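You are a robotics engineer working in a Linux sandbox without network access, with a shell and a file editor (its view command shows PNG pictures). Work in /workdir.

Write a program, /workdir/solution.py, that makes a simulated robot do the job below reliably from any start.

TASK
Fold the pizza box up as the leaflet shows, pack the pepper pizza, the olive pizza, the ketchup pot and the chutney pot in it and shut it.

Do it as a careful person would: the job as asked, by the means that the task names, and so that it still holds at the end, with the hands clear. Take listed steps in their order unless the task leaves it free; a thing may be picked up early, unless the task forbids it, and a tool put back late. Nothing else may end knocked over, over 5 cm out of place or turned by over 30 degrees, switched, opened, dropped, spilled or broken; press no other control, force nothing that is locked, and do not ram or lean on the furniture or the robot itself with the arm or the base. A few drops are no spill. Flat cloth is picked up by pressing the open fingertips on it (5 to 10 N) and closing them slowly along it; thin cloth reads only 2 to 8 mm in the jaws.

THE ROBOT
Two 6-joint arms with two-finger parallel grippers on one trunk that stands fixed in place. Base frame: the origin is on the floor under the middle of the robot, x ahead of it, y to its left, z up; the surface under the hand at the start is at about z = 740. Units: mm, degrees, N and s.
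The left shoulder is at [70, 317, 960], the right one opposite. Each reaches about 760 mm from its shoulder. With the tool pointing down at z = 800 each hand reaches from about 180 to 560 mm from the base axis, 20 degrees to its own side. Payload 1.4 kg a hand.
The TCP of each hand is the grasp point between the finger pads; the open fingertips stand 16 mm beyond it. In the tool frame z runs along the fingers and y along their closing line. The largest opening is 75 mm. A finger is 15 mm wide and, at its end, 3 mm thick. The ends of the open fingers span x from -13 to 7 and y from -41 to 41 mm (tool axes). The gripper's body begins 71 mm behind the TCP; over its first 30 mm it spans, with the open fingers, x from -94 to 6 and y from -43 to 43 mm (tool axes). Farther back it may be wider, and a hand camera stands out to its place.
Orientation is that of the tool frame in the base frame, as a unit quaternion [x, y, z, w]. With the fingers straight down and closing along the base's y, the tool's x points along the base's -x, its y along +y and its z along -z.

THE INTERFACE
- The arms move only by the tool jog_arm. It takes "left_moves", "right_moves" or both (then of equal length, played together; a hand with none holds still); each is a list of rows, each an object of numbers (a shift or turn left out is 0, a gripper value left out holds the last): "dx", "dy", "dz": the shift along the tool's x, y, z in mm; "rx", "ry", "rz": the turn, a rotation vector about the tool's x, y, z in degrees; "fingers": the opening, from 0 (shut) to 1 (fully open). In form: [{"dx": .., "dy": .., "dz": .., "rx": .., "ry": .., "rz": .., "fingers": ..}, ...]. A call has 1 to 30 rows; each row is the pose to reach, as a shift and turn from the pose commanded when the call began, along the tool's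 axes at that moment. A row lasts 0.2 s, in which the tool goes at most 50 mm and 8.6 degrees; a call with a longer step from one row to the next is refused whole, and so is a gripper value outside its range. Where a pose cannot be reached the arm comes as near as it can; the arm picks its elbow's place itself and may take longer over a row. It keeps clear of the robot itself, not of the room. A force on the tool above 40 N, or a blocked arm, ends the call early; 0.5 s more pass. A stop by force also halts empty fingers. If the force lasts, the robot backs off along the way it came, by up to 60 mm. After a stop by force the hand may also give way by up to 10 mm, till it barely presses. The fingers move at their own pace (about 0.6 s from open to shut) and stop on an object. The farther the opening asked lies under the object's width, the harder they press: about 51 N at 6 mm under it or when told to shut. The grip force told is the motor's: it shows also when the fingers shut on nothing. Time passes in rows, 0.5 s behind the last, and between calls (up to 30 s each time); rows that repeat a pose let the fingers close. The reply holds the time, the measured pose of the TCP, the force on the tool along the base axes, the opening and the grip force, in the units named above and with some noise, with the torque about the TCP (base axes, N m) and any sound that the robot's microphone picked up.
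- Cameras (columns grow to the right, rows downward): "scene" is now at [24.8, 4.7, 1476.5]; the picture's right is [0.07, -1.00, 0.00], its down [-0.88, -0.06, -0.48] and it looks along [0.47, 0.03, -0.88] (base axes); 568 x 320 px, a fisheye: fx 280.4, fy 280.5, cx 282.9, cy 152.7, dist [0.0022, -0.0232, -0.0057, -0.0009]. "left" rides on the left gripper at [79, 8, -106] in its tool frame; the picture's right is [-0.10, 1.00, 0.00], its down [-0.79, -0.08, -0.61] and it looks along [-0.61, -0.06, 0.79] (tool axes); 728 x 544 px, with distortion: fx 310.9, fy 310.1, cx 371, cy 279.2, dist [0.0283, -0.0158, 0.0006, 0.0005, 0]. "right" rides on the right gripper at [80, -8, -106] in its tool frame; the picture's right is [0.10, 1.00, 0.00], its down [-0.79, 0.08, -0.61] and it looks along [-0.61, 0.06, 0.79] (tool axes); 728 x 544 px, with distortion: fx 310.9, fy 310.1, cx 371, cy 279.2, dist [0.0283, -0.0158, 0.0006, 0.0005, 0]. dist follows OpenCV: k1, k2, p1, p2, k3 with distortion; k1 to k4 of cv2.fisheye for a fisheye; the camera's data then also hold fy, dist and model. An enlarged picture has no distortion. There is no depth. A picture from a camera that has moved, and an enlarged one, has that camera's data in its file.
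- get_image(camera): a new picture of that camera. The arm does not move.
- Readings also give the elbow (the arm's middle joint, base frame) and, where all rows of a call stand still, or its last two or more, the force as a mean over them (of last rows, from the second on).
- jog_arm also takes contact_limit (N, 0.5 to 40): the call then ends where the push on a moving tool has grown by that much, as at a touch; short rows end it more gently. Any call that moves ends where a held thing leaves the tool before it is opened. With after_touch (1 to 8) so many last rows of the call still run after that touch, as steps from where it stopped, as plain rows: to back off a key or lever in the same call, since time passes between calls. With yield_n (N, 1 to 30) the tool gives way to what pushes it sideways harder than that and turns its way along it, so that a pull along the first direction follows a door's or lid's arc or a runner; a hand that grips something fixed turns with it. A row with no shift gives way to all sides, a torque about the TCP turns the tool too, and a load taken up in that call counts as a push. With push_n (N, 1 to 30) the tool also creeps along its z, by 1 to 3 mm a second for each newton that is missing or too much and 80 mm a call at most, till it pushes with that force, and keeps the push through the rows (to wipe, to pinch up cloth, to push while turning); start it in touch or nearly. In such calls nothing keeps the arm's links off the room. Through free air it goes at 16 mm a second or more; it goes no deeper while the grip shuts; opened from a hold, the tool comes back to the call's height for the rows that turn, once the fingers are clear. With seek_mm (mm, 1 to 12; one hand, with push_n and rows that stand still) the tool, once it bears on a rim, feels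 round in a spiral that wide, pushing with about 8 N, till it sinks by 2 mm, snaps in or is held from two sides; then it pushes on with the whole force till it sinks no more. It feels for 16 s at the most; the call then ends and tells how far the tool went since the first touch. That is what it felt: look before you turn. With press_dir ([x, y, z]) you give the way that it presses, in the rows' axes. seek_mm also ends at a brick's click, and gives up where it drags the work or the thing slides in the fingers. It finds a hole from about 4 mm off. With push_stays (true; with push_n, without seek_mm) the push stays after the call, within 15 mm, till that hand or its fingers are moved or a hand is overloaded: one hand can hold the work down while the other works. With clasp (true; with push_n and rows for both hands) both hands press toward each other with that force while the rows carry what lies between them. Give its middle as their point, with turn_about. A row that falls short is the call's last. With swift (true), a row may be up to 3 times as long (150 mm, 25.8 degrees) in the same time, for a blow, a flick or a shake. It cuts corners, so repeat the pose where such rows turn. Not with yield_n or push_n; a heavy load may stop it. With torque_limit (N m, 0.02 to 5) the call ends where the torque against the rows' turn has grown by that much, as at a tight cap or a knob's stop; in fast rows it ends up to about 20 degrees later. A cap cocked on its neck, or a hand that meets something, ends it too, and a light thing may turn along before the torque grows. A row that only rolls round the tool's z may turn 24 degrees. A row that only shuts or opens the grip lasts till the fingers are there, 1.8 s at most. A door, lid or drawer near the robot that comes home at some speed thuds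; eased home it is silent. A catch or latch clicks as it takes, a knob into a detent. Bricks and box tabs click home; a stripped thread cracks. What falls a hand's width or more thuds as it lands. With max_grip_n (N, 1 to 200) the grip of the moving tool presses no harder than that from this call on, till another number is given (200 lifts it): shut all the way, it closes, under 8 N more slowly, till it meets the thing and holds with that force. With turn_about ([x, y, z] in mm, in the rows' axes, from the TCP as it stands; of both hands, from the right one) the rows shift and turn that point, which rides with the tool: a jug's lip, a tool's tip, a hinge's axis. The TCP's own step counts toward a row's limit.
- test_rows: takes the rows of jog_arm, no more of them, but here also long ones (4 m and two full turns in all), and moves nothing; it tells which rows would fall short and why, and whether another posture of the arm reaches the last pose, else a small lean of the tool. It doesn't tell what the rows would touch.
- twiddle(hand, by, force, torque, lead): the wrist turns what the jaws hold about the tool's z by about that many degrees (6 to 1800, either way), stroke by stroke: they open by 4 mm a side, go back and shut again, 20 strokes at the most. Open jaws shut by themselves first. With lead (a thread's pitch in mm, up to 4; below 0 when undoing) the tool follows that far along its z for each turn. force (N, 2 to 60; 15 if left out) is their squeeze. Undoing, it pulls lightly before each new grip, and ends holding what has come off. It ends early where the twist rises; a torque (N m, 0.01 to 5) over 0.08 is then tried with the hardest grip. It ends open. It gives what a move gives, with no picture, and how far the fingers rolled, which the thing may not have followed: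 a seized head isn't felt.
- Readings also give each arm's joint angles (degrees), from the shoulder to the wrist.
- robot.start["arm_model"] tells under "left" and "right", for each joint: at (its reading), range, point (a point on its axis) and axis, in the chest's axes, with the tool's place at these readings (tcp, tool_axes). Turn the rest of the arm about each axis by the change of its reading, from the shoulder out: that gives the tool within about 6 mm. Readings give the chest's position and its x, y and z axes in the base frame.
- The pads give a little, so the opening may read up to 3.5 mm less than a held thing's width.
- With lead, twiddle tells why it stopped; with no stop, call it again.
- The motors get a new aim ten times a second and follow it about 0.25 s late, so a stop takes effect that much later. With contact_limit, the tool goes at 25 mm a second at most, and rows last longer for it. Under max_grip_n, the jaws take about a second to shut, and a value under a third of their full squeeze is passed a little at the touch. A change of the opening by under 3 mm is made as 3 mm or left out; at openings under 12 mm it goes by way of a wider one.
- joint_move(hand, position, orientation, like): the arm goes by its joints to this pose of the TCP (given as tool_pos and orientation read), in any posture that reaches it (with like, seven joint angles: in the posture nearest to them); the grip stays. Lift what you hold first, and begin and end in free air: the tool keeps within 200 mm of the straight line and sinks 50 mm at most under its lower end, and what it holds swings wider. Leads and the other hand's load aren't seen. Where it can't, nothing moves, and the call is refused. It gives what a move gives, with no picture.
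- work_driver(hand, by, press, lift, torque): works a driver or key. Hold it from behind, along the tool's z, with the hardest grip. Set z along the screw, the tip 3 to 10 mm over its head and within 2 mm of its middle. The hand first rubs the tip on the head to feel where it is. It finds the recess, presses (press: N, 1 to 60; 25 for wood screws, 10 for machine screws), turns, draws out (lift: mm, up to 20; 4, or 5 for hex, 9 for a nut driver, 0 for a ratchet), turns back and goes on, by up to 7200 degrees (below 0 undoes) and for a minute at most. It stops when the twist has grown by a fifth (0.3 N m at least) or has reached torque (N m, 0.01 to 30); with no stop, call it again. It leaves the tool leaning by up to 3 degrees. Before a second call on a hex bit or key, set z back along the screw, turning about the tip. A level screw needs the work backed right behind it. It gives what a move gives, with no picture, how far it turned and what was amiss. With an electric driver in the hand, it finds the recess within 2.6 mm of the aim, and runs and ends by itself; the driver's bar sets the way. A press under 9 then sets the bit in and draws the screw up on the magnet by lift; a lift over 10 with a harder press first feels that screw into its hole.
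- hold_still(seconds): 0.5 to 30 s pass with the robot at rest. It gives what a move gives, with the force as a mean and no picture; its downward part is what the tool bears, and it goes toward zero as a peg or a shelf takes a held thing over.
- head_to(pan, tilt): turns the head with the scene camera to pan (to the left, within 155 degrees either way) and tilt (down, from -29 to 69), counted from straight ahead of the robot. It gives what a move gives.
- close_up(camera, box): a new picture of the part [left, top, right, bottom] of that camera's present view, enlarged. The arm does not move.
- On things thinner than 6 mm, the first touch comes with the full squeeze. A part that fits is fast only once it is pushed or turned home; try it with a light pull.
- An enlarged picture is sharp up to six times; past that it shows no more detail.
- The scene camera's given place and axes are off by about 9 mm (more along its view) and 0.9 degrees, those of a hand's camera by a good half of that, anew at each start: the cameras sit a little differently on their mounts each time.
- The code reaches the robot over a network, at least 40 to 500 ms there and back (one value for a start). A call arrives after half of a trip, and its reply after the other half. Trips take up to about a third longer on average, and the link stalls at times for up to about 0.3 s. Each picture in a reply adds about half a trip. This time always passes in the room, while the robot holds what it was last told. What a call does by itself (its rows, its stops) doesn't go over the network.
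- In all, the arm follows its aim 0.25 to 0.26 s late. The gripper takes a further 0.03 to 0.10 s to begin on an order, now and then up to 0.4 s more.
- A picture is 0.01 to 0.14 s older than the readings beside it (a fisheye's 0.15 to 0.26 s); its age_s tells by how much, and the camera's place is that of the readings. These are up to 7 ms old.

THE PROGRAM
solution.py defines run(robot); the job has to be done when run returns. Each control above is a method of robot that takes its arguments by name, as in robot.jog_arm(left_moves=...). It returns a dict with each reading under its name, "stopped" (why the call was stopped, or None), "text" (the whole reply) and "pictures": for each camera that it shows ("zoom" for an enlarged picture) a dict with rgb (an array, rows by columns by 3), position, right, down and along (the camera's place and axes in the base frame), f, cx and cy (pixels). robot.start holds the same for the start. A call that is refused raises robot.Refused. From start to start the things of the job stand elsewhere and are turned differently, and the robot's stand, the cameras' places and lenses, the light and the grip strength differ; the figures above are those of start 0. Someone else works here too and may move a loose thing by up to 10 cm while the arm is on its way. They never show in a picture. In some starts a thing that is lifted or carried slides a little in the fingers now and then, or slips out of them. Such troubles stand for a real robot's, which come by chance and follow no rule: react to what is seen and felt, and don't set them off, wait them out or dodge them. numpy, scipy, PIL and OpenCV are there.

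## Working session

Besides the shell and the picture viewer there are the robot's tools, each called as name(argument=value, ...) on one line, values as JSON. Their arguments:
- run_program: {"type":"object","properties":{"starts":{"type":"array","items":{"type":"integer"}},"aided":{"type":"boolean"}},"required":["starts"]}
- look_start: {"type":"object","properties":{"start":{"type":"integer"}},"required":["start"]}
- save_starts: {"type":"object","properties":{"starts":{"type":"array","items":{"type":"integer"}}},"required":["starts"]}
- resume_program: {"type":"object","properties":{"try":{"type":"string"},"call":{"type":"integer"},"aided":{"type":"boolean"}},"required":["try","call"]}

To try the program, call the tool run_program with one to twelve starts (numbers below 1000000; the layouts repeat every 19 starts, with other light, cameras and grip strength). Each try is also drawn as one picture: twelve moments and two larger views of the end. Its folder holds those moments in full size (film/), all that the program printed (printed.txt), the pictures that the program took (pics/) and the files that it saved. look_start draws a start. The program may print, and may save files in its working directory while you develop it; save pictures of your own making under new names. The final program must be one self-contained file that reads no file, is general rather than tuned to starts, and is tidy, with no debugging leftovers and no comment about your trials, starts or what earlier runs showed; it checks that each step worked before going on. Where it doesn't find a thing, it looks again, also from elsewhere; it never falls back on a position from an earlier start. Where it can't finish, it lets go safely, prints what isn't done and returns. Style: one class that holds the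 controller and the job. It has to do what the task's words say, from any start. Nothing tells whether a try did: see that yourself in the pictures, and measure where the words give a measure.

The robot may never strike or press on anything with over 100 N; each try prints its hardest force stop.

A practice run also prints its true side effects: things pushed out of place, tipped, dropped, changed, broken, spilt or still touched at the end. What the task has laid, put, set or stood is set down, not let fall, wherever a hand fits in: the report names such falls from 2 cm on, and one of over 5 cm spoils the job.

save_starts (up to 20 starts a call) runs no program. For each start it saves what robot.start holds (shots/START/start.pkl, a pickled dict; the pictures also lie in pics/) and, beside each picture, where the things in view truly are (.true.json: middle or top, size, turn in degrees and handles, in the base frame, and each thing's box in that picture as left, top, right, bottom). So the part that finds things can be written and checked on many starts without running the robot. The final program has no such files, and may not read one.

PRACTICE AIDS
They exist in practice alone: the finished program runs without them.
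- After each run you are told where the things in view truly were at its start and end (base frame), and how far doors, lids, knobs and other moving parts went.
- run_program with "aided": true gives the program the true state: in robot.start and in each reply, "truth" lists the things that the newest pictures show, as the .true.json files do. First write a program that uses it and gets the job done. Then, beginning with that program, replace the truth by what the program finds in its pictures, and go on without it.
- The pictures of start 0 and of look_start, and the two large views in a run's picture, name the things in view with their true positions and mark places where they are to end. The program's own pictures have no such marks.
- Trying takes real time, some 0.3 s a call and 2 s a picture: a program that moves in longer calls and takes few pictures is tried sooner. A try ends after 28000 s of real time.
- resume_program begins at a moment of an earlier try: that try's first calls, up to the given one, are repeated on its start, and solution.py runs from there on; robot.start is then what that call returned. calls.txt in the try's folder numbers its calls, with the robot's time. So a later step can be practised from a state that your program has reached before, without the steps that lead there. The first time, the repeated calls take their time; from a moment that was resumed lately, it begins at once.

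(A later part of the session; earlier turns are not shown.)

```bash
cd /workdir && cat src/i_shut.py src/e_fold.py
```

```text
    # ---------------------------------------------------------------- shutting

    def lid_pose(self, way, wall, lid, reach):
        """The place of the shut fingertips and the tool's axes that push the lid so far from its crease."""
        swing = wall + lid
        back = np.interp(swing, [0, 60, 100, 130], [way['back'], 46, 46, 38])
        axes = self.tool_axes(-Y, back, way['lean'], way['flip'])
        on_face, corner = (self.on_panel('lid', (way['x'], 146.7 + s, -2), back_wall=wall, lid=lid) for s in (reach, 184))
        if swing < 62:
            return corner + (184 - reach) * self.tool_axes(-Y, back - 14)[:, 2], axes
        return on_face, axes

    def shut_options(self):
        """Ways to lift the lid by its far edge, to push the back wall upright and the lid down."""
        path = [(0, 0, 184), (5, 35, 160), (6, 72, 125), (0, 78, 3), (90, 40, 3)]
        options = []
        for x, lean, flip, back in itertools.product((-30, 0, 30), range(-36, 37, 12), (1, -1), (44, 34)):
            way = dict(x=x, lean=lean, flip=flip, back=back)
            places, axes = zip(*[self.lid_pose(way, *stage) for stage in path])
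            options.append(self.option(np.array([axes[0], axes[0], *axes]), [places[0] + vec(0, 40, 70), places[0] + vec(0, 40, 8), *places], 0,
                                       cost=(lean / 45) ** 2 + abs(x) / 100 + (44 - back) / 30, foot=places[0], **way))
        return options

    def wall_options(self):
        """Ways to hold the front wall."""
        return [self.option(self.tool_axes(Y, 0, lean, flip), [(x, -93.2, 95), (x, -93.2, 20)], 34, cost=(lean / 45) ** 2 + abs(x) / 100,
                            spot=vec(x, -93.2, 20), lean=lean, flip=flip)
                for x, lean, flip in itertools.product((-30, 0, 30), range(-36, 37, 12), (1, -1))]

    def hold_wall(self, hold):
        hand, place = hold['hand'], hold['spot']
        self.settle(hand, self.stroke(hold, place + 44 * Z))
        self.settle(hand, self.stroke(hold, place), 10)
        self.move({hand: [self.stroke(hold, place, opening=0)]}, rest=5, max_grip_n=60)
        self.st('wall held', hand)

    def brace(self, hold, place, force):
        return self.stroke(hold, place, force * Y, 0, self.tool_axes(Y, -force / 3, hold['lean'], hold['flip']))

    def raise_lid(self, way, hold):
        """Lifts a flat lid by its far edge till it stays up a little; then gets under it and down to its crease."""
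        hand, flat = way['hand'], self.angles['back wall'] + self.angles['lid'] < 14
        self.expect(17, back_wall=31, lid=28)

        def push(wall, lid, reach, shift=(0, 0, 0), force=(0, 0, 0)):
            place, axes = self.lid_pose(way, wall, lid, reach)
            return self.stroke(way, place + shift, force, axes=axes)

        def go(tag, start, end, count=6, step=12, **more):
            self.move({hand: [push(*stage, **more) for stage in np.linspace(start, end, count)[1:]]}, step)
            self.show(tag, hand)

        self.settle(hand, push(0, 0, 184, (0, 40, 14)))
        self.settle(hand, push(0, 0, 184, (0, 14, 8)), 8)
        held = self.felt(hold)
        if flat:
            self.move({hand: [push(0, 0, 184, (0, 10, 2)), push(0, 0, 184, (0, 8, -2))]}, 4)
            self.show('table', hand)
            ground = (self.felt(way)[2] + 1) * Z
            self.move({hand: [push(0, 0, 184, ground + 8 * Y)] + [push(0, 0, 184, ground, (0, -force, -2)) for force in (0, 3, 6, 9)],
                       hold['hand']: [self.brace(hold, held + force * Y, force) for force in (0, 0, 2, 4, 6)]}, 4)
            self.show('corner', hand)
            stages = (0, 0, 8), (1, 3, 7), (3, 12, 6), (5, 40, 5), (6, 68, 4)
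            for first, last in zip(stages, stages[1:]):
                rows = [push(wall, lid, 184, ground, (0, -force * cos_sin(wall + lid - 12)[0], -force * cos_sin(wall + lid - 12)[1]))
                        for wall, lid, force in np.linspace(first, last, 7)[1:]]
                self.move({hand: rows, hold['hand']: [self.brace(hold, held + (last[2] - 4) * Y, last[2] - 2)]}, 10)
                self.show(f'arc {last[1]}', hand)
            self.call('hold_still', seconds=5)
            go('down', (6, 64, 186), (3, 36, 188))
            go('off', (3, 36, 188), (0, 10, 204))
        else:
            self.move({hand: [push(0, 10, 204)]})
        go('under', (0, 10, 204), (1, 12, 154), step=8)
        self.snap((0, 300, 40), 70)
        go('40', (1, 12, 154), (5, 35, 152))
        go('60', (5, 35, 152), (6, 54, 145))
        go('75', (6, 56, 145), (5, 70, 110))
        go('low', (5, 70, 110), (0, 72, 30), 4)
        self.settle(hand, push(0, 78, 3, (0, 9, 5)), 8)
        self.move({hand: [push(0, 78, 3, (0, 7, -3)), push(0, 78, 3, (0, -1, -3))]}, 4)
        self.show('crease', hand)
        self.snap((0, 90, 60), 70)
        self.push_wall(way, hold, held)

    def push_wall(self, way, hold, held):
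        hand = way['hand']
        shift = (self.felt(way) - self.lid_pose(way, 0, 78, 2)[0]) * [0, 1, 0]

        def push(wall, inward, lift):
            c, s = cos_sin(wall)
            place = vec(way['x'], 96.6 + 53.5 * c + 1.5 * s, 1.5 + (53.5 - 4 * s) * s)
            return self.stroke(way, place + shift, vec(0, -inward * c - lift * s, lift * c - inward * s), axes=self.lid_pose(way, wall, 40, 0)[1])

        self.move({hand: [push(0, force, 0) for force in (4, 8, 11)], hold['hand']: [self.brace(hold, held, force) for force in (4, 8, 11)]}, 5)
        self.show('pushed', hand)
        for part in np.array_split(np.linspace(0, 54, 18), 3):
            self.move({hand: [push(wall, 11 - wall / 14, min(2 + wall / 3, 6)) for wall in part]}, 5)
            self.show(f'wall {part[-1]:.0f}', hand)
        self.move({hand: [push(wall, 7 - (wall - 54) / 9, 6) for wall in np.linspace(57, 88, 10)]}, 5)
        self.show('wall 90', hand)
        self.call('hold_still', seconds=10)
        self.move({hand: [push(wall, 0, 0) for wall in (75, 60, 45)] + [self.stroke(way, vec(way['x'], 200, 40) + shift, axes=self.lid_pose(way, 45, 0, 0)[1])],
                   hold['hand']: [self.stroke(hold, held, opening=0)]}, 8)
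        self.move({hold['hand']: [self.stroke(hold, held + height * Z) for height in (0, 0, 0, 75)]}, 10, max_grip_n=200)
        self.show('off', hand)

    def lid_angles(self, swing):
        """How the back wall and the lid share a swing, pushed from where they rest."""
        wall, lid = self.angles['back wall'], self.angles['lid']
        wall = np.interp(swing, [min(wall + lid, 140), 143, 153], [min(wall, 85), 85, 90])
        return {'back wall': wall, 'lid': swing - wall}

    def on_lid(self, x, swing, reach):
        return self.on_panel('lid', (x, 146.7 + reach, -1), **self.lid_angles(swing))

    def tuck_options(self):
        """Ways to lower the lid with one finger and to tuck its flap in with the other."""
        rest, options = self.angles['back wall'] + self.angles['lid'], []
        for x, lean, flip, back in itertools.product((-25, 0, 25), range(-30, 31, 10), (1, -1), (16, 0, -18, -36)):
            start = self.on_lid(x, rest, 160) + 25 * Y
            axes = [self.tool_axes(-Y, tilt, lean, flip) for tilt in (back, back, 0, -14, 10)]
            places = [start + 70 * Z, start, self.on_lid(x, 160, 155), self.on_lid(x, 172, 110), self.on_lid(x, 180, 118)]
            options.append(self.option(axes, places, OPEN, -flip, (lean / 35) ** 2 + abs(x) / 60 + (16 - back) / 45,
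                                       x=x, lean=lean, flip=flip, back=back, alone=2))
        return options

    def post_options(self):
        """Ways to stand the shut fingers on the table, against the back wall."""
        return [self.option(self.tool_axes(-Y, 17, lean, flip), [(0, 135, 80), (0, 107, 0)], 0, cost=(lean / 40) ** 2,
                            spot=vec(0, 107, 0), foot=vec(0, 107, 0), lean=lean, flip=flip)
                for lean, flip in itertools.product(range(-30, 31, 10), (1, -1))]

    def shut_lid(self, way, post):
        hand, x, flare = way['hand'], way['x'], self.angles['flap']
        rest = self.angles['back wall'] + self.angles['lid']

        def tool(back):
            return self.tool_axes(-Y, back, way['lean'], way['flip'])

        def lower(swing, back, reach, shift=(0, 0, 0), down=0.0):
            return self.stroke(way, self.on_lid(x, swing, reach) + shift, -down * Z, axes=tool(back))

        def tuck(swing, flap, back, force):
            place = self.on_panel('flap', (x, 329.5 + 28, 0), flap=flap, **self.lid_angles(swing))
            return self.stroke(dict(way, finger=way['flip']), place, force * Y, OPEN, tool(back))

        def go(tag, rows, step):
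            self.move({hand: rows}, step)
            self.show(tag, hand, way['finger']); self.st('   outer', hand, -way['finger'])

        reach = 160 - min(way['back'], 0) / 3
        self.settle(hand, lower(rest, way['back'], reach, (0, 22, 50)))
        go('behind', [lower(rest, way['back'], reach, (0, 22, 0))], 15)
        go('120', [lower(*stage) for stage in np.linspace((rest, way['back'], reach), (120, way['back'], 162), 6)], 12)
        go('145', [lower(swing, way['back'], 160, down=1) for swing in np.linspace(120, 145, 5)], 10)
        go('160', [lower(*stage, down=1.5) for stage in np.linspace((145, way['back'], 160), (160, 0, 155), 5)], 8)
        self.snap((0, -30, 70), 60)
        self.expect(3, back_wall=88)
        self.expect(25, lid=70)
        self.expect(10, flap=flare)
        self.glance(way)
        if self.angles['lid'] < 52 or self.reading[hand + '_gripper_force'] > 8:
            raise Trouble('the lid has not come down freely')
        spot = post['spot'] + x * X
        self.travel(post['hand'], self.stroke(post, spot + vec(0, 28, 80)))
        self.peek(post['hand'])
        self.settle(post['hand'], self.stroke(post, spot + vec(0, 14, 14)))
        self.press(dict(post, spot=spot))
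        self.snap((0, -30, 70), 60)
        go('half', [tuck(*stage) for stage in np.linspace((161, flare, -1, 0), (162, 85, -4, 5), 5)], 6)
        go('in', [tuck(*stage) for stage in np.linspace((162, 85, -4, 5), (163, 110, -8, 10), 5)], 6)
        self.snap((0, -60, 70), 50)
        go('down', [tuck(*stage) for stage in np.linspace((163, 110, -8, 10), (172, 106, -14, 10), 6)], 5)
        go('eased', [tuck(*stage) for stage in np.linspace((172, 106, -14, 10), (171, 80, -10, 0), 4)], 6)
        self.snap((0, -60, 60), 50)
        go('rolled', [lower(172, back, 118, down=2) for back in (-4, 4, 10)], 6)
        go('home', [lower(swing, 10, 118, down=down) for swing, down in ((175, 4), (178, 6), (180, 8))], 4)
        go('let go', [lower(180, 10, 118, (0, 0, height)) for height in (0, 15, 70)], 12)
        self.let_up(post)

    # ---------------------------------------------------------------- strokes

    def on_panel(self, name, point, **changes):
        """Where a point of the flat blank lies in the box frame, with some creases at other angles."""
        angles = dict(self.angles, **{key.replace('_', ' '): value for key, value in changes.items()})
        axes, shift = self.panel_frames(angles)[name]
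        return shift + axes @ vec(*point)

    def stroke(self, way, place, force=(0, 0, 0), opening=None, axes=None):
        """The waypoint for the working fingertip of an option at a place in the box frame, or in the option's own."""
        origin, frame = self.box_frame(way.get('frame'))
        return self.waypoint(way['hand'], origin + frame @ place, frame @ (way['axes'][0] if axes is None else axes),
                             way['opening'] if opening is None else opening, way['finger'], frame @ vec(*force))

    def felt(self, way):
        """Where the working fingertip is, in the box frame."""
        origin, frame = self.box_frame(way.get('frame'))
        return (self.fingertip(way['hand'], way['finger']) - origin) @ frame

    def press(self, hold, push=(0, 0, 0)):
        """Presses the base on the table, bracing it against a push."""
        hand, spot = hold['hand'], hold['spot']
        self.settle(hand, self.stroke(hold, spot + 10 * Z))
        self.move({hand: [self.stroke(hold, spot - 3 * Z)]}, 5)
        spot = self.felt(hold)
        force = -24 * Z - push
        self.move({hand: [self.stroke(hold, spot, share * force) for share in (0.33, 0.67, 1)]}, 8)
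        self.bear_down(hand, self.stroke(hold, spot, force), 0, 23)
        self.st('hold', hand)

    def let_up(self, hold):
        spot = self.felt(hold)
        self.move({hold['hand']: [self.stroke(hold, spot, -6 * Z), self.stroke(hold, spot + 8 * Z), self.stroke(hold, spot + 68 * Z)]}, 20)

    def ear_pose(self, ear, flip, lean, angle, side):
        """The place between the fingertips and the tool's axes that hold an ear at these angles of its own and of its side."""
        sign, end = SIDES[ear.split()[0]], 1 if 'back' in ear else -1
        axes, shift = self.panel_frames({**self.angles, ear: angle, PANELS[ear][0]: side})[ear]
        grasp = np.stack([flip * end * Y, np.cross(-sign * X, flip * end * Y), -sign * X], 1) @ about(1, -flip * lean)
        return shift + axes @ vec(sign * 131, end * (93.1 + 40 - lean / 8), CARD / 2), axes @ grasp

    def ear_options(self, ear):
        """Ways to take an ear from above and turn it in, all the way or a part of it."""
        options, start = [], self.angles[ear]
        grasps = [(1, 0), (1, 14), (1, 28), (-1, -24), (-1, -12), (-1, 0), (-1, 12), (-1, 24)]
        for (flip, lean), askew, (most, cost) in itertools.product(grasps, (0, 24), ((145, 0), (132, 0.6), (100, 2.8), (80, 3.2))):
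            if most > 100 or start < 30:
                above = self.ear_pose(ear, flip, lean, start, 86)[0] + 50 * Z
                places, axes = zip(*[self.ear_pose(ear, flip, lean, angle, 86) for angle in np.linspace(start + askew, most, 5)])
                options.append(self.option(np.array([axes[0], *axes]), [above, *places], 44, cost=cost + (lean / 40) ** 2 + askew / 80,
                                           flip=flip, lean=lean, most=most, askew=askew))
        return options

    def fold_ear(self, way, ear):
        hand, side, most = way['hand'], self.angles[PANELS[ear][0]], way['most']

        def hold(angle, side, opening, height=0.0, askew=0.0):
            place = self.ear_pose(ear, way['flip'], way['lean'], angle, side)[0]
            axes = self.ear_pose(ear, way['flip'], way['lean'], angle + askew, side)[1]
            return self.stroke(way, place + height * Z, opening=opening, axes=axes)

        start, upright = self.angles[ear], np.clip(side, 84, 88)
        self.settle(hand, hold(start, side, 44, 30, way['askew']))
        self.move({hand: [hold(start, side, 44, 0, way['askew']), hold(start, side, 16, 0, way['askew']),
                          hold(start + way['askew'], upright, 0)]}, 10, rest=4, max_grip_n=25)
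        self.st('grip', hand)
        start += way['askew']
        self.expect_between(ear, start - 30, 98)
        for part in np.array_split(np.linspace(start, most, 24), 3):
            self.move({hand: [hold(angle, upright, 0) for angle in part]}, 12)
            self.st(f'ear {part[-1]:.0f}', hand)
        self.snap()
        self.call('hold_still', seconds=12 if most > 100 else 5)
        rest = 0.62 * most
        if 1.2 < self.reading[hand + '_grip_width'] < 5:
            self.expect(9, **{ear: max(0.6 * most - 2, start)})
        self.doubts[PANELS[ear][0]] = 0 if self.locked else 6
        self.move({hand: [hold(angle, upright, 0) for angle in np.linspace(most, rest, 10)] + [hold(rest, upright, 30)] * 3 + [hold(rest, upright, 30, 55)]}, 15)
        self.st('rest', hand)

    def front_options(self):
        """Ways to raise the front wall with one finger and to fold its inner wall over with the other."""
        path = [(-210, 60, 32), (-199, 0, 10), (-199, 0, 32), (-115, 70, 32), (-180, 30, 40), (-112, 50, 40), (-112, 32, 23), (-122, 12, 0), (-122, 75, 0)]
        return [self.option([self.tool_axes(Y, back, lean, flip) for _, _, back in path], [(x, y, z) for y, z, _ in path], OPEN, -flip,
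                            (lean / 35) ** 2 + abs(x) / 100, x=x, lean=lean, flip=flip)
                for x, lean, flip in itertools.product((-20, 0, 20), (-26, -13, 0, 13, 26), (1, -1))]

    def lift_front(self, way, push):
        """Bends the flat front wall up a little by its edge, then gets a fingertip under it and swings it up."""
        hand, low = way['hand'], 5 * abs(cos_sin(way['lean'])[1])

        def hook(back, angle, radius, push=0.0, lift=0.0, height=0.0):
            c, s = cos_sin(angle)
            place = vec(way['x'], -96.6 - radius * c, radius * s + low + height)
            return self.stroke(way, place, (0, push * c + lift * s, lift * c - push * s), axes=self.tool_axes(Y, back, way['lean'], way['flip']))

        def meet_edge(back, push, down):
            self.settle(hand, hook(back, 0, 114, height=8))
            self.move({hand: [hook(back, 0, 111, height=-3)]}, 4)
            ground = self.felt(way)[2] - low + 3.5 - 1.5 * down
            self.move({hand: [hook(back, 0, 111, height=ground)] + [hook(back, 0, 102.7, share * push, -down, ground) for share in (0, 0.3, 0.6, 0.8, 1, 1)]}, 6)
            self.st('edge', hand, way['finger'])

        flat = self.on_panel('inner wall', (0, -199, 0))[2] < 7
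        self.expect(15, front_wall=28)
        self.expect(10, wall_top=self.angles['wall top'] + 4, inner_wall=self.angles['inner wall'] + 1)
        if flat:
            meet_edge(10, push, 3)
            self.move({hand: [hook(10, angle, 102.7 - angle / 10, push * (1 - angle / 120), 3) for angle in np.linspace(3, 33, 8)]}, 10)
            self.st('up', hand, way['finger'])
            self.move({hand: [hook(10, 16, 102, 8), hook(10, 6, 103, 2), hook(10, 7, 118)]}, 12)
        meet_edge(32, 8, 0)
        for stages in (((4, 100, 10, 3), (20, 96, 10, 3)), ((20, 96, 10, 3), (45, 80, 4, 3)), ((45, 80, 4, 3), (76, 72, 1, 3))):
            self.move({hand: [hook(32, *stage) for stage in np.linspace(*stages, 6)]}, 8)
            self.st(f'lift {stages[1][0]}', hand, way['finger'])
        self.move({hand: [hook(32, angle, radius) for angle, radius in ((60, 76), (45, 80), (28, 88), (26, 130), (50, 150))]}, 14)
        self.st('rest', hand, way['finger'])

    def astride(self, way, y, z, back, opening=OPEN, push=0.0, load=(0, 0, 0), asked=None):
        """The waypoint with the outer fingertip at a place by the front wall and pushing, the inner one bearing a load."""
        row = self.stroke(way, vec(way['x'], y, z), push * Y, opening, self.tool_axes(Y, back, way['lean'], way['flip']))
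        row[:6] += self.spring(way['hand'], row[:6], vec(0, -way['finger'] * opening / 2, TIP), self.box_frame()[1] @ vec(*load))
        return np.r_[row[:6], opening if asked is None else asked]

    def fold_inner_wall(self, way):
        """Pushes the front wall upright and folds the inner wall over the ears. The wall top has to give first, which
        takes a short lever; a long one then does the rest gently, so that the ears stay where they are."""
        hand, wall, bent = way['hand'], self.angles['front wall'], self.angles['wall top'] + self.angles['inner wall']

        def over(bend, back, radius, gap, force, wall=90, off=0):
            upright, place = (self.on_panel('inner wall', (0, -153.3 - radius, -off), front_wall=angle, wall_top=min(bend, 90),
                                            inner_wall=max(bend - 90, 0)) for angle in (90, wall))
            (c, s), (ahead, down) = cos_sin(back), cos_sin(bend)
            opening = max((upright[1] + 98.1 + gap) / c, 14)
            return self.astride(way, place[1] - opening * c, place[2] - opening * s + 8 * abs(cos_sin(way['lean'])[1]), back, opening,
                                2 * (gap == 0), (0, force * max(ahead, 0), -force * down))

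        def push_up(radius):
            self.settle(hand, over(bent, 40, radius, 10, 0, max(wall - 16, 12), 2))
            self.move({hand: [over(bent, 40, radius, 10, 0, angle, 2) for angle in np.linspace(wall - 10, 90, 12)]}, 8)
            self.st('wall', hand, -way['finger'])

        def fold(stages):
            for stage in stages:
                self.move({hand: [over(*stage)]}, 6, rest=1, max_grip_n=200)
                self.st(f'over {stage[0]}', hand, -way['finger'])

        def behind(angle):
            _, y, z = self.on_panel('front wall', (0, -152, -1), front_wall=angle)
            height = min(z - 4, 16)
            return self.astride(way, y + height / 4, min(z - height + max(angle - 70, 0) / 2, 45), 14, push=2 + angle / 30)

        edge, top = self.on_panel('inner wall', (0, -199.3, 0)), self.on_panel('front wall', (0, -152, -1))
        self.expect(25, front_wall=50, wall_top=50, inner_wall=45)
        if bent < 56:
            _, y, z = edge
            self.move({hand: [self.astride(way, min(y, -150) - 45, height, 40, 14) for height in (z + 30, z - 25)]}, 20)
            if bent < 28:
                push_up(17)
                fold([(18, 40, 17, 10, 11), (32, 40, 17, 9, 13), (46, 40, 18, 9, 12), (60, 39, 19, 9, 10), (72, 36, 20, 9, 8)])
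                wall, bent = 52, 32
                self.move({hand: [over(bend, 40, 19, 10, 0) for bend in (55, 40)] + [over(bent, 40, 19, 10, 0, angle, 6) for angle in (80, 60, 40)]}, 10)
                self.st('back', hand, -way['finger'])
            push_up(30)
            stages = [(36, 40, 30, 9, 6), (48, 40, 30, 9, 8), (62, 38, 30, 9, 7), (76, 33, 30, 8, 6), (90, 24, 31, 5, 6)]
            fold([stage for stage in stages if stage[0] > bent])
        else:
            _, y, z = top
            self.move({hand: [self.astride(way, y - 12, 100, 14)]}, 20)
            self.settle(hand, self.astride(way, y - 12, z + 15, 14))
            self.move({hand: [self.astride(way, y - 12, max(z - 16, 1), 14)]}, 10)
            self.move({hand: [behind(angle) for angle in np.linspace(wall, 90, 12)]}, 8)
            self.move({hand: [self.astride(way, -98.1, 44, back, push=5) for back in (20, 27, 34, 40)]}, 8)
            fold([(54, 40, 30, 0, 0), (72, 33, 31, 0, 3), (90, 24, 31, 0, 6)])
        fold([(110, 15, 32, 0, 8), (125, 11, 34, 0, 6), (140, 7, 36, 0, 4), (150, 3, 39, 0, 3)])

    def seat_tabs(self, way):
        """Pinches the double wall flat and draws it down, till its tabs click into their slots."""
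        hand = way['hand']
        for height in (15, 13, 11):
            self.move({hand: [self.astride(way, -98.1, height, 0, 28, 3)]}, 6, max_grip_n=200)
            self.move({hand: [self.astride(way, -98.1, height, 0, 12, 3, asked=0)]}, 4, rest=6)
            self.st('pinch', hand, way['finger'])
            if self.reading[hand + '_grip_width'] < 12:
                for grip in (20, 12, 5):
                    self.move({hand: [self.astride(way, -98.1, 10, 0, 10, load=-20 * Z, asked=0)]}, 4, rest=6, max_grip_n=grip)
                    self.st(f'eased {grip}', hand, way['finger'])
            if 'click' in self.heard:
                break
        top = self.felt(dict(way, finger=0))[1] - 1.5
        self.move({hand: [self.astride(way, -98.1 - gap, 14, 0, 10 + 2 * gap) for gap in (5, 10, 20, 32)] + [self.astride(way, -130, 80, 0, 74)]}, 15, max_grip_n=200)
        self.st('rest', hand, way['finger'])
        if 'click' not in self.heard:
            self.settle(hand, self.astride(way, top, 66, 0, 3))
            self.move({hand: [self.astride(way, top, 53, 0, 3, load=-force * Z) for force in (0, 10, 20)]}, 4, rest=3)
            self.st('top', hand)
            self.move({hand: [self.astride(way, top, height, 0, 3) for height in (56, 90)]}, 15)
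```

```bash
cd /workdir && cat src/g_slide.py src/d_plan.py; cat tmp/g; cat tmp/ed.py
```

```text
    # ---------------------------------------------------------------- sliding the box

    def grip_options(self, sides, ys):
        """Ways to take an upright side from above."""
        options = []
        for side, y, lean, flip in itertools.product(sides, ys, (-32, -16, 0, 16, 32), (1, -1)):
            angle, sign = self.angles[side + ' side'], SIDES[side]
            place = self.on_panel(side + ' side', (sign * 131, y, CARD / 2))
            if angle > 55 and self.things_distance(self.in_room(place - sign * 18 * X)) > 4:
                axes = self.tool_axes(-sign * X, min(90 - angle, 5), lean, flip)
                options.append(self.option(axes, [place + 55 * Z, place], 30, cost=(lean / 60) ** 2, spot=place, side=side))
        skip = [name for name in PANELS if name.endswith('side') or self.lies_flat(name, self.angles) or abs(self.angles[name]) < 20 and name.endswith('ear')]
        return self.clear_of_card(options, self.angles, skip, 4) if options else []

    def drag_options(self):
        """Ways to press both open fingertips on the base of the flat blank."""
        return [self.option(about(2, roll) @ self.tool_axes(Y, 0, lean), [(x, y, 60), (x, y, CARD)], OPEN, cost=1 + (lean / 30) ** 2,
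                            spot=vec(x, y, CARD), foot=vec(x, y, 0))
                for x, y, roll, lean in itertools.product((-40, 40), (-40, 50), range(0, 360, 45), (-20, 0, 20))]

    def slide(self, goal):
        """Slides the box over the table toward a new place: by one of its sides, or the flat blank under the fingertips."""
        boxes = self.slide_path(goal)
        options = self.grip_options(SIDES, (-55, 0, 55)) or self.drag_options()
        plans = []
        for hand in HANDS:
            cost, q = self.rate(hand, options, boxes)
            cost[1:][abs(np.diff(q[:, :, 1, 5], axis=0)) > 90] = np.inf
            total = np.maximum.accumulate(cost) + 2.0 * np.arange(9)[::-1, None]
            total[:2] = np.inf
            last, best = np.unravel_index(total.argmin(), total.shape)
            plans.append((total[last, best], last, dict(options[best], hand=hand)))
        cost, last, way = min(plans, key=lambda plan: plan[0])
        if not np.isfinite(cost):
            raise Trouble('no hand can move the box')
        self.note('slide', cost, last, way)
        hand, place, gripped = way['hand'], way['spot'], 'side' in way
        self.approach(way)
        frames = np.c_[self.resampled(boxes[:last + 1], 16), np.full(16, way['frame'][3])]
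        frames[:, :3] += np.linspace(self.box - boxes[0], np.zeros(3), 16)
        if gripped:
            self.settle(hand, self.stroke(way, place + 30 * Z))
            self.move({hand: [self.stroke(way, place), self.stroke(way, place, opening=0)]}, 12, rest=4, max_grip_n=25)
            self.move({hand: [self.stroke(dict(way, frame=frame), place + 3 * Z, opening=0) for frame in frames]}, 14)
        else:
            self.settle(hand, self.stroke(way, place + 10 * Z))
            self.move({hand: [self.stroke(way, place - 3 * Z)]}, 5)
            place = self.felt(way)
            self.move({hand: [self.stroke(dict(way, frame=frame), place, -10 * Z) for frame in frames]}, 10)
            end = dict(way, frame=frames[-1])
            self.move({hand: [self.stroke(end, place + (place - self.felt(end)) * [1, 1, 0], -10 * Z)]}, 10)
        way['frame'] = frames[-1]
        self.set_box(frames[-1])
        if gripped:
            self.settle(hand, self.stroke(way, place + Z, opening=0))
        self.st('slid', hand)
        self.move({hand: [self.stroke(way, place + Z)] * 3 + [self.stroke(way, place + 55 * Z)]}, 20)

    def shape_points(self, angles):
        """Points on the outlines of all panels, in the box frame."""
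        points = np.vstack([shift + np.c_[outline, np.full(len(outline), CARD / 2)] @ axes.T
                            for outline, (axes, shift) in zip(self.outlines, self.panel_frames(angles).values())])
        points = points[np.argsort(-np.linalg.norm(points - points.mean(0), axis=1))]
        return points[np.unique(np.round(points / [22, 22, 60]), axis=0, return_index=True)[1]]

    def box_room(self, boxes, angles):
        """How much room the box has at these places: from other things, and from falling off the table."""
        origin, frame = self.box_frame(boxes)
        points = origin[..., None, :] + self.shape_points(angles) @ np.swapaxes(frame, -1, -2)
        borne = origin[..., None, :] + BORNE @ np.swapaxes(frame, -1, -2)
        near = self.things_distance(points, [name for name in self.things if name not in self.loose_things()])
        return np.minimum(np.minimum(self.room_distance(points + 0.2 * (points - TABLE) * Z), near).min(-1), self.table_room(borne).min(-1))

    def table_room(self, points):
        pose, half = self.table
        return -box_distance((points[..., :2] - pose[:2]) @ about(2, pose[2])[:2, :2], -half, half)

    def slide_map(self):
        """A lattice of places round the box, the room that it has at each, and the fare for the cheapest slide there.
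        Without a side to take it by, it can't be turned."""
        turns = 8 if self.grip_options(SIDES, (-55, 0, 55)) else 0
        steps = np.stack(np.meshgrid(np.arange(-17, 18), np.arange(-17, 18), np.arange(-turns, turns + 1), indexing='ij'), -1)
        boxes = self.box + steps * [20, 20, 7.5]
        room = np.array([self.box_room(layer, self.angles) for layer in boxes])
        toll = np.where(room > min(room[17, 17, turns] - 2, -3), np.clip(15 - room, 0, 20) / 60, np.inf)
        strides = np.linalg.norm(np.moveaxis(np.indices((3, 3, 3)) - 1, 0, -1) * [0.08, 0.08, 0.11], axis=-1)
        fares = np.where(steps.any(-1), np.inf, 0)
        for _ in range(45):
            fares = np.minimum(fares, grey_erosion(fares, structure=-strides, mode='nearest') + toll)
        return boxes, room, fares

    def slide_path(self, goal):
        """Nine places along the cheapest slide toward a goal."""
        boxes, _, fares = self.slide_map()
        index = np.array(np.unravel_index((np.linalg.norm(boxes - goal, axis=-1) + np.where(fares < np.inf, 0, 1e4)).argmin(), fares.shape))
        path = [boxes[tuple(index)]]
        while fares[tuple(index)] > 0:
            around = np.clip(index + np.array(list(itertools.product((-1, 0, 1), repeat=3))), 0, np.subtract(fares.shape, 1))
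            index = around[fares[tuple(around.T)].argmin()]
            path.insert(0, boxes[tuple(index)])
        path = np.array(path)
        for _ in range(3):
            path[1:-1] = (path[:-2] + 2 * path[1:-1] + path[2:]) / 4
        return self.resampled(path, 9)

    @staticmethod
    def resampled(path, count):
        return np.transpose([np.interp(np.linspace(0, len(path) - 1, count), np.arange(len(path)), column) for column in path.T])

    def placements(self, *shapes):
        """Places that the box can be slid to, with room for these shapes too, and the fare for each."""
        boxes, room, fares = self.slide_map()
        keep = (fares < np.inf) & ((room > 6) | (fares == 0) & (self.table_room(self.in_room(BORNE)).min() >= 0))
        boxes, room, fares = boxes[keep], room[keep], fares[keep]
        keep = (self.random.random(len(fares)) < 900 / len(fares)) | (fares == 0)
        boxes, room, fares = boxes[keep], room[keep], fares[keep]
        for angles in shapes:
            keep = self.box_room(boxes, angles) > np.where(fares > 0, 15, 4)
            boxes, room, fares = boxes[keep], room[keep], fares[keep]
        return boxes, fares + (fares > 0) * (1.2 + np.maximum(abs(boxes[:, 1] + 60) - 170, 0) / 100 + np.maximum(25 - room, 0) / 15)

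    # ---------------------------------------------------------------- choosing hands and postures

    @staticmethod
    def tool_axes(push, back=0.0, lean=0.0, flip=1):
        """Fingers down and closing along the way of the push; leaning back from that way, and sideways."""
        upright = np.stack([np.cross(flip * push, -Z), flip * push, -Z], 1)
        return turn(back * np.cross(push, Z)) @ upright @ about(1, lean)

    @staticmethod
    def option(axes, places, opening, finger=0, cost=0.0, **more):
        """One way to do a step: the places that a fingertip passes in the box frame, with the tool's axes."""
        places = np.array(places, float)
        axes = np.broadcast_to(axes, (len(places), 3, 3))
        return dict(axes=axes, tcp=places - axes @ vec(0, finger * opening / 2, TIP), opening=opening,
                    finger=finger, cost=cost, **more)

    def clear_of_card(self, options, angles, skip, wanted=8.0):
        """The options in which the hand keeps off the panels that it isn't meant to touch."""
        balls = self.hand_balls(options[0]['opening'])
        middles = np.array([o['tcp'][:, None] + balls[:, :3] @ o['axes'].transpose(0, 2, 1) for o in options])
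        distance = (self.card_distance(middles, angles, skip) - balls[:, 3]).min((1, 2))
        return [dict(o, cost=o['cost'] + max(wanted - d, 0) / wanted) for o, d in zip(options, distance) if d > 0]

    @staticmethod
    def tightness(room, least, ample):
        """The cost of having little room."""
        return np.where(room > least, 5 * np.maximum((ample - room) / (ample - least), 0) ** 3, np.inf)

    def rate(self, hand, options, boxes, avoid=None):
        """The cost of each option for a hand, with the box at each of these places; and the joint angles."""
        origin, frame = self.box_frame(boxes)
        frame = frame[:, None, None]
        tcp = origin[:, None, None] + apply(frame, [o['tcp'] for o in options])
        q = self.solve(hand, tcp, frame @ np.array([o['axes'] for o in options]))
        margin = self.joint_margin(hand, q).min(-1)
        usable = (margin > 1) & (abs(np.diff(q[..., 5])).max(-1, initial=0) < 150)
        middles, radii = self.arm_balls(hand, q[usable], options[0]['opening'])
        room = np.full(margin.shape, -1.0)
        avoid = self.loose_things() if avoid is None else avoid
        near = self.things_distance(middles, [name for name in self.things if name not in avoid]) + 8
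        guarded = box_distance(self.arm_balls(hand, q[usable] - self.offsets[hand], options[0]['opening'])[0], *PLATFORM) - 14
        room[usable] = (np.minimum(self.room_distance(middles), np.minimum(near, guarded)) - radii).min((-1, -2))
        cost = [o['cost'] for o in options] + self.tightness(margin, 1, 15) + self.tightness(room, 4, 26)
        for posture in [posture for arm, posture in self.shunned if arm == hand]:
            cost = cost + np.maximum(1.2 - abs(q - posture).max(-1).min(-1) / 16, 0)
        if 'foot' in options[0]:
            feet = origin[:, None] + apply(frame[:, 0], [o['foot'] for o in options])
            cost = cost + self.tightness(self.table_room(feet), 6, 25)
        return cost, q

    def choose(self, works, holds, boxes, fares, hands=HANDS):
        """The cheapest place for the box, with an option for the working hand and one for the other."""
        best = (np.inf, self.box, None, None)
        for hand in hands:
            work_cost, work_q = self.rate(hand, works, boxes)
            order = np.argsort(work_cost.min(1) + fares)[:np.isfinite(work_cost.min(1)).sum()]
            if len(order) == 0:
                continue
            order = order[np.unique(np.int32(np.linspace(0, 1, 90) ** 2 * (len(order) - 1)))]
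            if holds is None:
                n, i = order[0], work_cost[order[0]].argmin()
                best = min(best, (fares[n] + work_cost[n, i], boxes[n], dict(works[i], hand=hand), None), key=lambda plan: plan[0])
                continue
            hold_cost, hold_q = self.rate(OTHER[hand], holds, boxes[order])
            bound = work_cost[order].min(1) + hold_cost.min(1) + fares[order]
            for m in np.argsort(bound):
                if bound[m] >= best[0]:
                    break
                n = order[m]
                i, j = (np.argsort(cost)[:min(most, np.isfinite(cost).sum())] for cost, most in ((work_cost[n], 24), (hold_cost[m], 70)))
                gap = self.gap(self.arm_balls(hand, work_q[n, i][:, None, works[0].get('alone', 0):], works[0]['opening']),
                               self.arm_balls(OTHER[hand], hold_q[m, j][None, :, -1:], holds[0]['opening'])).min(-1)
                total = fares[n] + work_cost[n, i][:, None] + hold_cost[m, j] + self.tightness(gap, 18, 60)
                a, b = np.unravel_index(total.argmin(), total.shape)
                if total[a, b] < best[0]:
                    best = (total[a, b], boxes[n], dict(works[i[a]], hand=hand), dict(holds[j[b]], hand=OTHER[hand]))
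        return best

    def hold_options(self, spots, angles):
        """Ways to press the base on the table with the shut fingers."""
        options = []
        tilts = [(0, 0)] + list(itertools.product((20, 36), range(0, 360, 45)))
        for spot, (tilt, toward), roll in itertools.product(spots, tilts, range(0, 360, 60)):
            axes = turn(tilt * vec(*cos_sin(toward), 0)) @ about(2, roll) @ np.diag([-1.0, 1, -1])
            options.append(self.option(axes, [vec(*spot[:2], CARD + 60), vec(*spot[:2], CARD)], 0, cost=spot[2] + (tilt / 50) ** 2, spot=vec(*spot[:2], CARD), foot=vec(*spot[:2], 0)))
        return self.clear_of_card(options, angles, ['base'] + [name for name in angles if self.lies_flat(name, angles)])

    def lies_flat(self, name, angles):
        return name == 'base' or (abs(angles[name]) < 8 and self.lies_flat(PANELS[name][0], angles))
#!/bin/bash
# g RUN_startN from to [egrep pattern] : compact log between call numbers
awk -v a=$2 -v b=$3 '{n=substr($1,2)+0; if(n>=a&&n<=b) print}' /workdir/runs/$1/log.txt | grep -v -e '   B' -e '^\[[0-9 s]*\] KEY jog_arm stopped' -e 'stops so far' -e '] snap' -e '] SAVED' -e '   outer' | grep -E "${4:-.}" | sed -E 's/^\[([0-9]+) [0-9]+s\]/\1/; s/ tip / /; s/np.float64//g; s/array//g; s/; the commanded pose is now the measured one//; s/, approached as far as the arm can//; s/ lag \[[^]]*\]//; s/\[ +/[/g; s/ +/ /g; s/\. / /g; s/\.\]/]/g; s/ cpu [0-9]+//; s/stopped in row//; s/ \(1 is at the shoulder\)//' | cut -c1-${5:-170}
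import os; os.chdir('/workdir')
def sub(f,a,b,n=1):
    f=f if '/' in f else [os.path.join('src',x) for x in sorted(os.listdir('src')) if x.startswith(f)][0]
    s=open(f).read(); assert s.count(a)>=1 and (n==0 or s.count(a)==n),(f,s.count(a),a); open(f,'w').write(s.replace(a,b))
def between(f,a,b,new):
    f=f if '/' in f else [os.path.join('src',x) for x in sorted(os.listdir('src')) if x.startswith(f)][0]
    s=open(f).read(); i=s.index(a); j=s.index(b,i+1) if b else len(s); open(f,'w').write(s[:i]+new+s[j:])
```

```bash
cd /workdir && ls runs | tail -15; tmp/g 082_start55 200 300 '\] (plan|place|slide|LOOKED|tray|thing|KEY|TROUBLE|slid|MISS)' 230 | head -40; ls runs/082_start55 | grep -E 'state_(1|2)[0-9][0-9]_' ; cat src/x_dev.py
```

```text
081_start30
081_start33
081_start36
081_start37
082_start38
082_start40
082_start41
082_start42
082_start44
082_start45
082_start48
082_start50
082_start52
082_start53
082_start55
225 LOOKED turn in the left front ear RS=95 RFE=-43 RBE=-43 LS=88 LFE=78 LBE=-24 box[374 -181 -152] SEEN RS96 RFE-43 RBE-43 LS89 LFE80 LBE-24
225 place turn in the right front ear inf 7.93 [395.2 -259.7 178.2] box [375.2 -179.7 208.2]
225 slide turn in the right front ear 0.0 8 r{'spot': [98.6, 0.0, 30.7], 'side': 'right'} box [375.2 -179.7 208.2]
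241 slid r [100.3 0.1 30 ] F [1.7 1.4 -0.1] w 2.5 g 27.0 box[392 -261 179]
245 place turn in the right front ear inf 8.76 [402.8 -257.4 174.3] box [402.8 -257.4 181.8]
245 slide turn in the right front ear 0.0 8 r{'spot': [98.4, -55.0, 30.7], 'side': 'right'} box [402.8 -257.4 181.8]
255 slid r [99.6 -54.9 30 ] F [0.1 -1.3 -4.3] w 2.5 g 26.3 RS=97 box[403 -256 176]
259 place turn in the right front ear 5.33 5.33 [404.1 -254.6 175.5] box [404.1 -254.6 175.5]
259 plan turn in the right front ear 5.33 l{'flip': 1, 'lean': 0, 'most': 80, 'askew': 24} r{'spot': [55.0, 60.0, 3.0]} box [404.1 -254.6 175.5]
289 LOOKED turn in the right front ear RS=89 RFE=44 RBE=-43 LS=88 LFE=78 LBE=-24 box[402 -255 176] SEEN RS90 RFE45 RBE-43 LS90 LFE80 LBE-24
289 place turn in the right front ear 5.81 3.1 [402.5 -273.2 168.7] box [402.5 -253.2 176.2]
289 slide turn in the right front ear 0.0 8 r{'spot': [101.7, -55.0, 30.9], 'side': 'right'} box [402.5 -253.2 176.2]
300 slid r [102.1 -54.8 31.2] F [2.9 3.7 0.3] w 2.5 g 26.3 box[404 -275 169] tilt1
state_181_fold_the_left_side.pkl
state_225_turn_in_the_left_front_ear.pkl
state_289_turn_in_the_right_front_ear.pkl

import pickle, time, base64, zlib
np.set_printoptions(precision=1, suppress=True, linewidth=220)
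SHORT={'lid flap':'flap','left lid wing':'left wing','right lid wing':'right wing'}
KNOWN={'mean force','time_s','tool_pos','orientation','contact_force','wrist_torque','grip_width','gripper_force','joint angles','elbow','chest position','chest axes','head pan, tilt','stopped','text','pictures','truth','arm_model'}
def ab(n): return ''.join(w[0] for w in n.split()).upper()
class Dev(PizzaBoxJob):
    SNAP=True
    def __init__(s, robot):
        s.T={}; s.calls=0; s.out=open('log.txt','w'); s.rec=[]; s.truth(robot.start); super().__init__(robot)
    def truth(s,r):
        for t in r.get('truth',[]) or []: s.T[t['name']]=t
        s.seen=[t['name'] for t in r.get('truth',[]) or []]; s.when=getattr(s,'when',{}); s.when.update({SHORT.get(n[10:],n[10:]):s.calls for n in s.seen}); s.fresh=[n for n,c in s.when.items() if 0<=s.calls-c<3]
    def call(s,control,**kw):
        r=super().call(control,**kw); s.calls+=1; s.truth(r)
        if r.get('stopped'): s.log('STOPPED',r['stopped'][:70],[(r[h+'_contact_force'],s.in_box(s.fingertip(h))) for h in HANDS if h in r['stopped']] if s.box is not None else '')
        for k in r:
            if 'joints allow' not in k and k not in KNOWN and k.replace('left_','').replace('right_','') not in KNOWN and control not in('get_image','close_up'): s.log('KEY',control,k,str(r[k])[:150])
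        return r
    def log(s,*a): print(f'[{s.calls} {s.reading["time_s"]:.0f}s]',*a,file=s.out,flush=True)
    def tang(s): return {SHORT.get(n[10:],n[10:]):t['now'] for n,t in s.T.items() if 'now' in t and n.startswith('pizza box')}
    def tbox(s): b=s.T.get('pizza box'); return vec(*b['centre'][:2],b['yaw']) if b else s.box
    def state(s): return ' '.join(f"{''.join(w[0] for w in n.split()).upper()}={a:.0f}" for n,a in s.tang().items() if abs(a-s.__dict__.setdefault('shown',{}).get(n,0))>1.5 and not s.shown.__setitem__(n,a))+f" box{s.tbox()}"+(f" tilt{s.T['pizza box']['tilt']}" if s.T.get('pizza box',{}).get('tilt') else '')
    def st(s,tag,h,finger=0):
        fr=s.box_frame()[1]; s.log(tag,h[0],'tip',s.in_box(s.fingertip(h,finger)),'F',s.force(h)@fr,'lag',(s.aimed_joints(h)-s.joints(h))[3:],'w',s.reading[h+'_grip_width'],'g',s.reading[h+'_gripper_force'],s.state())
    def snap(s,P=(0,0,20),n=62):
        if not s.SNAP: return
        u=np.clip(s.project(s.placed(s.overview),s.in_room([P]))[0][0],[n,n],[568-n,320-n]); s.call('close_up',camera='scene',box=[int(x) for x in(u[0]-n,u[1]-n,u[0]+n,u[1]+n)]); s.log('snap')
    def keep(s):
        s.rec.append((s.calls,s.tbox(),s.tang(),{h:s.joints(h) for h in HANDS},dict(s.opening))); pickle.dump(s.rec,open('rec.pkl','wb'))
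    def save(s,tag):
        d={k:v for k,v in s.__dict__.items() if k not in('robot','out','rim','borders','reading','rec','picture','checkpoint','get_ready')}; d['reading']={k:v for k,v in s.reading.items() if k not in('pictures','text','truth','arm_model')}
        pickle.dump(d,open(f'state_{tag}.pkl','wb')); s.log('SAVED',tag,'call',s.calls)
    def restore(s,blob):
        d=pickle.loads(zlib.decompress(base64.b64decode(blob))); s.__dict__.update(d); s.adrift={h:True for h in HANDS}
    def route(s,h,goal,opening):
        t=time.process_time()
        try: return super().route(h,goal,opening)
        finally:
            if time.process_time()-t>1.5: s.log('route cpu',h,round(time.process_time()-t,1),s.clearance(h,np.array([s.aimed_joints(h),goal]),opening),s.aimed_joints(h),goal)
    def trace(s,h,l,e): pass
    def final(s): s.shown={}; return s.state()
    def settle(s,h,goal,*a):
        super().settle(h,goal,*a); e=s.pose(h)[0]-s.chain(h,goal[:6])[0]
        if np.linalg.norm(e)>3: s.log('UNSETTLED',h,e@s.box_frame()[1],'q',s.joints(h),'lack',goal[:6]-s.joints(h),'trim',s.trim[h],'F',s.force(h))
    def show(s,*a): s.st(*a)
```

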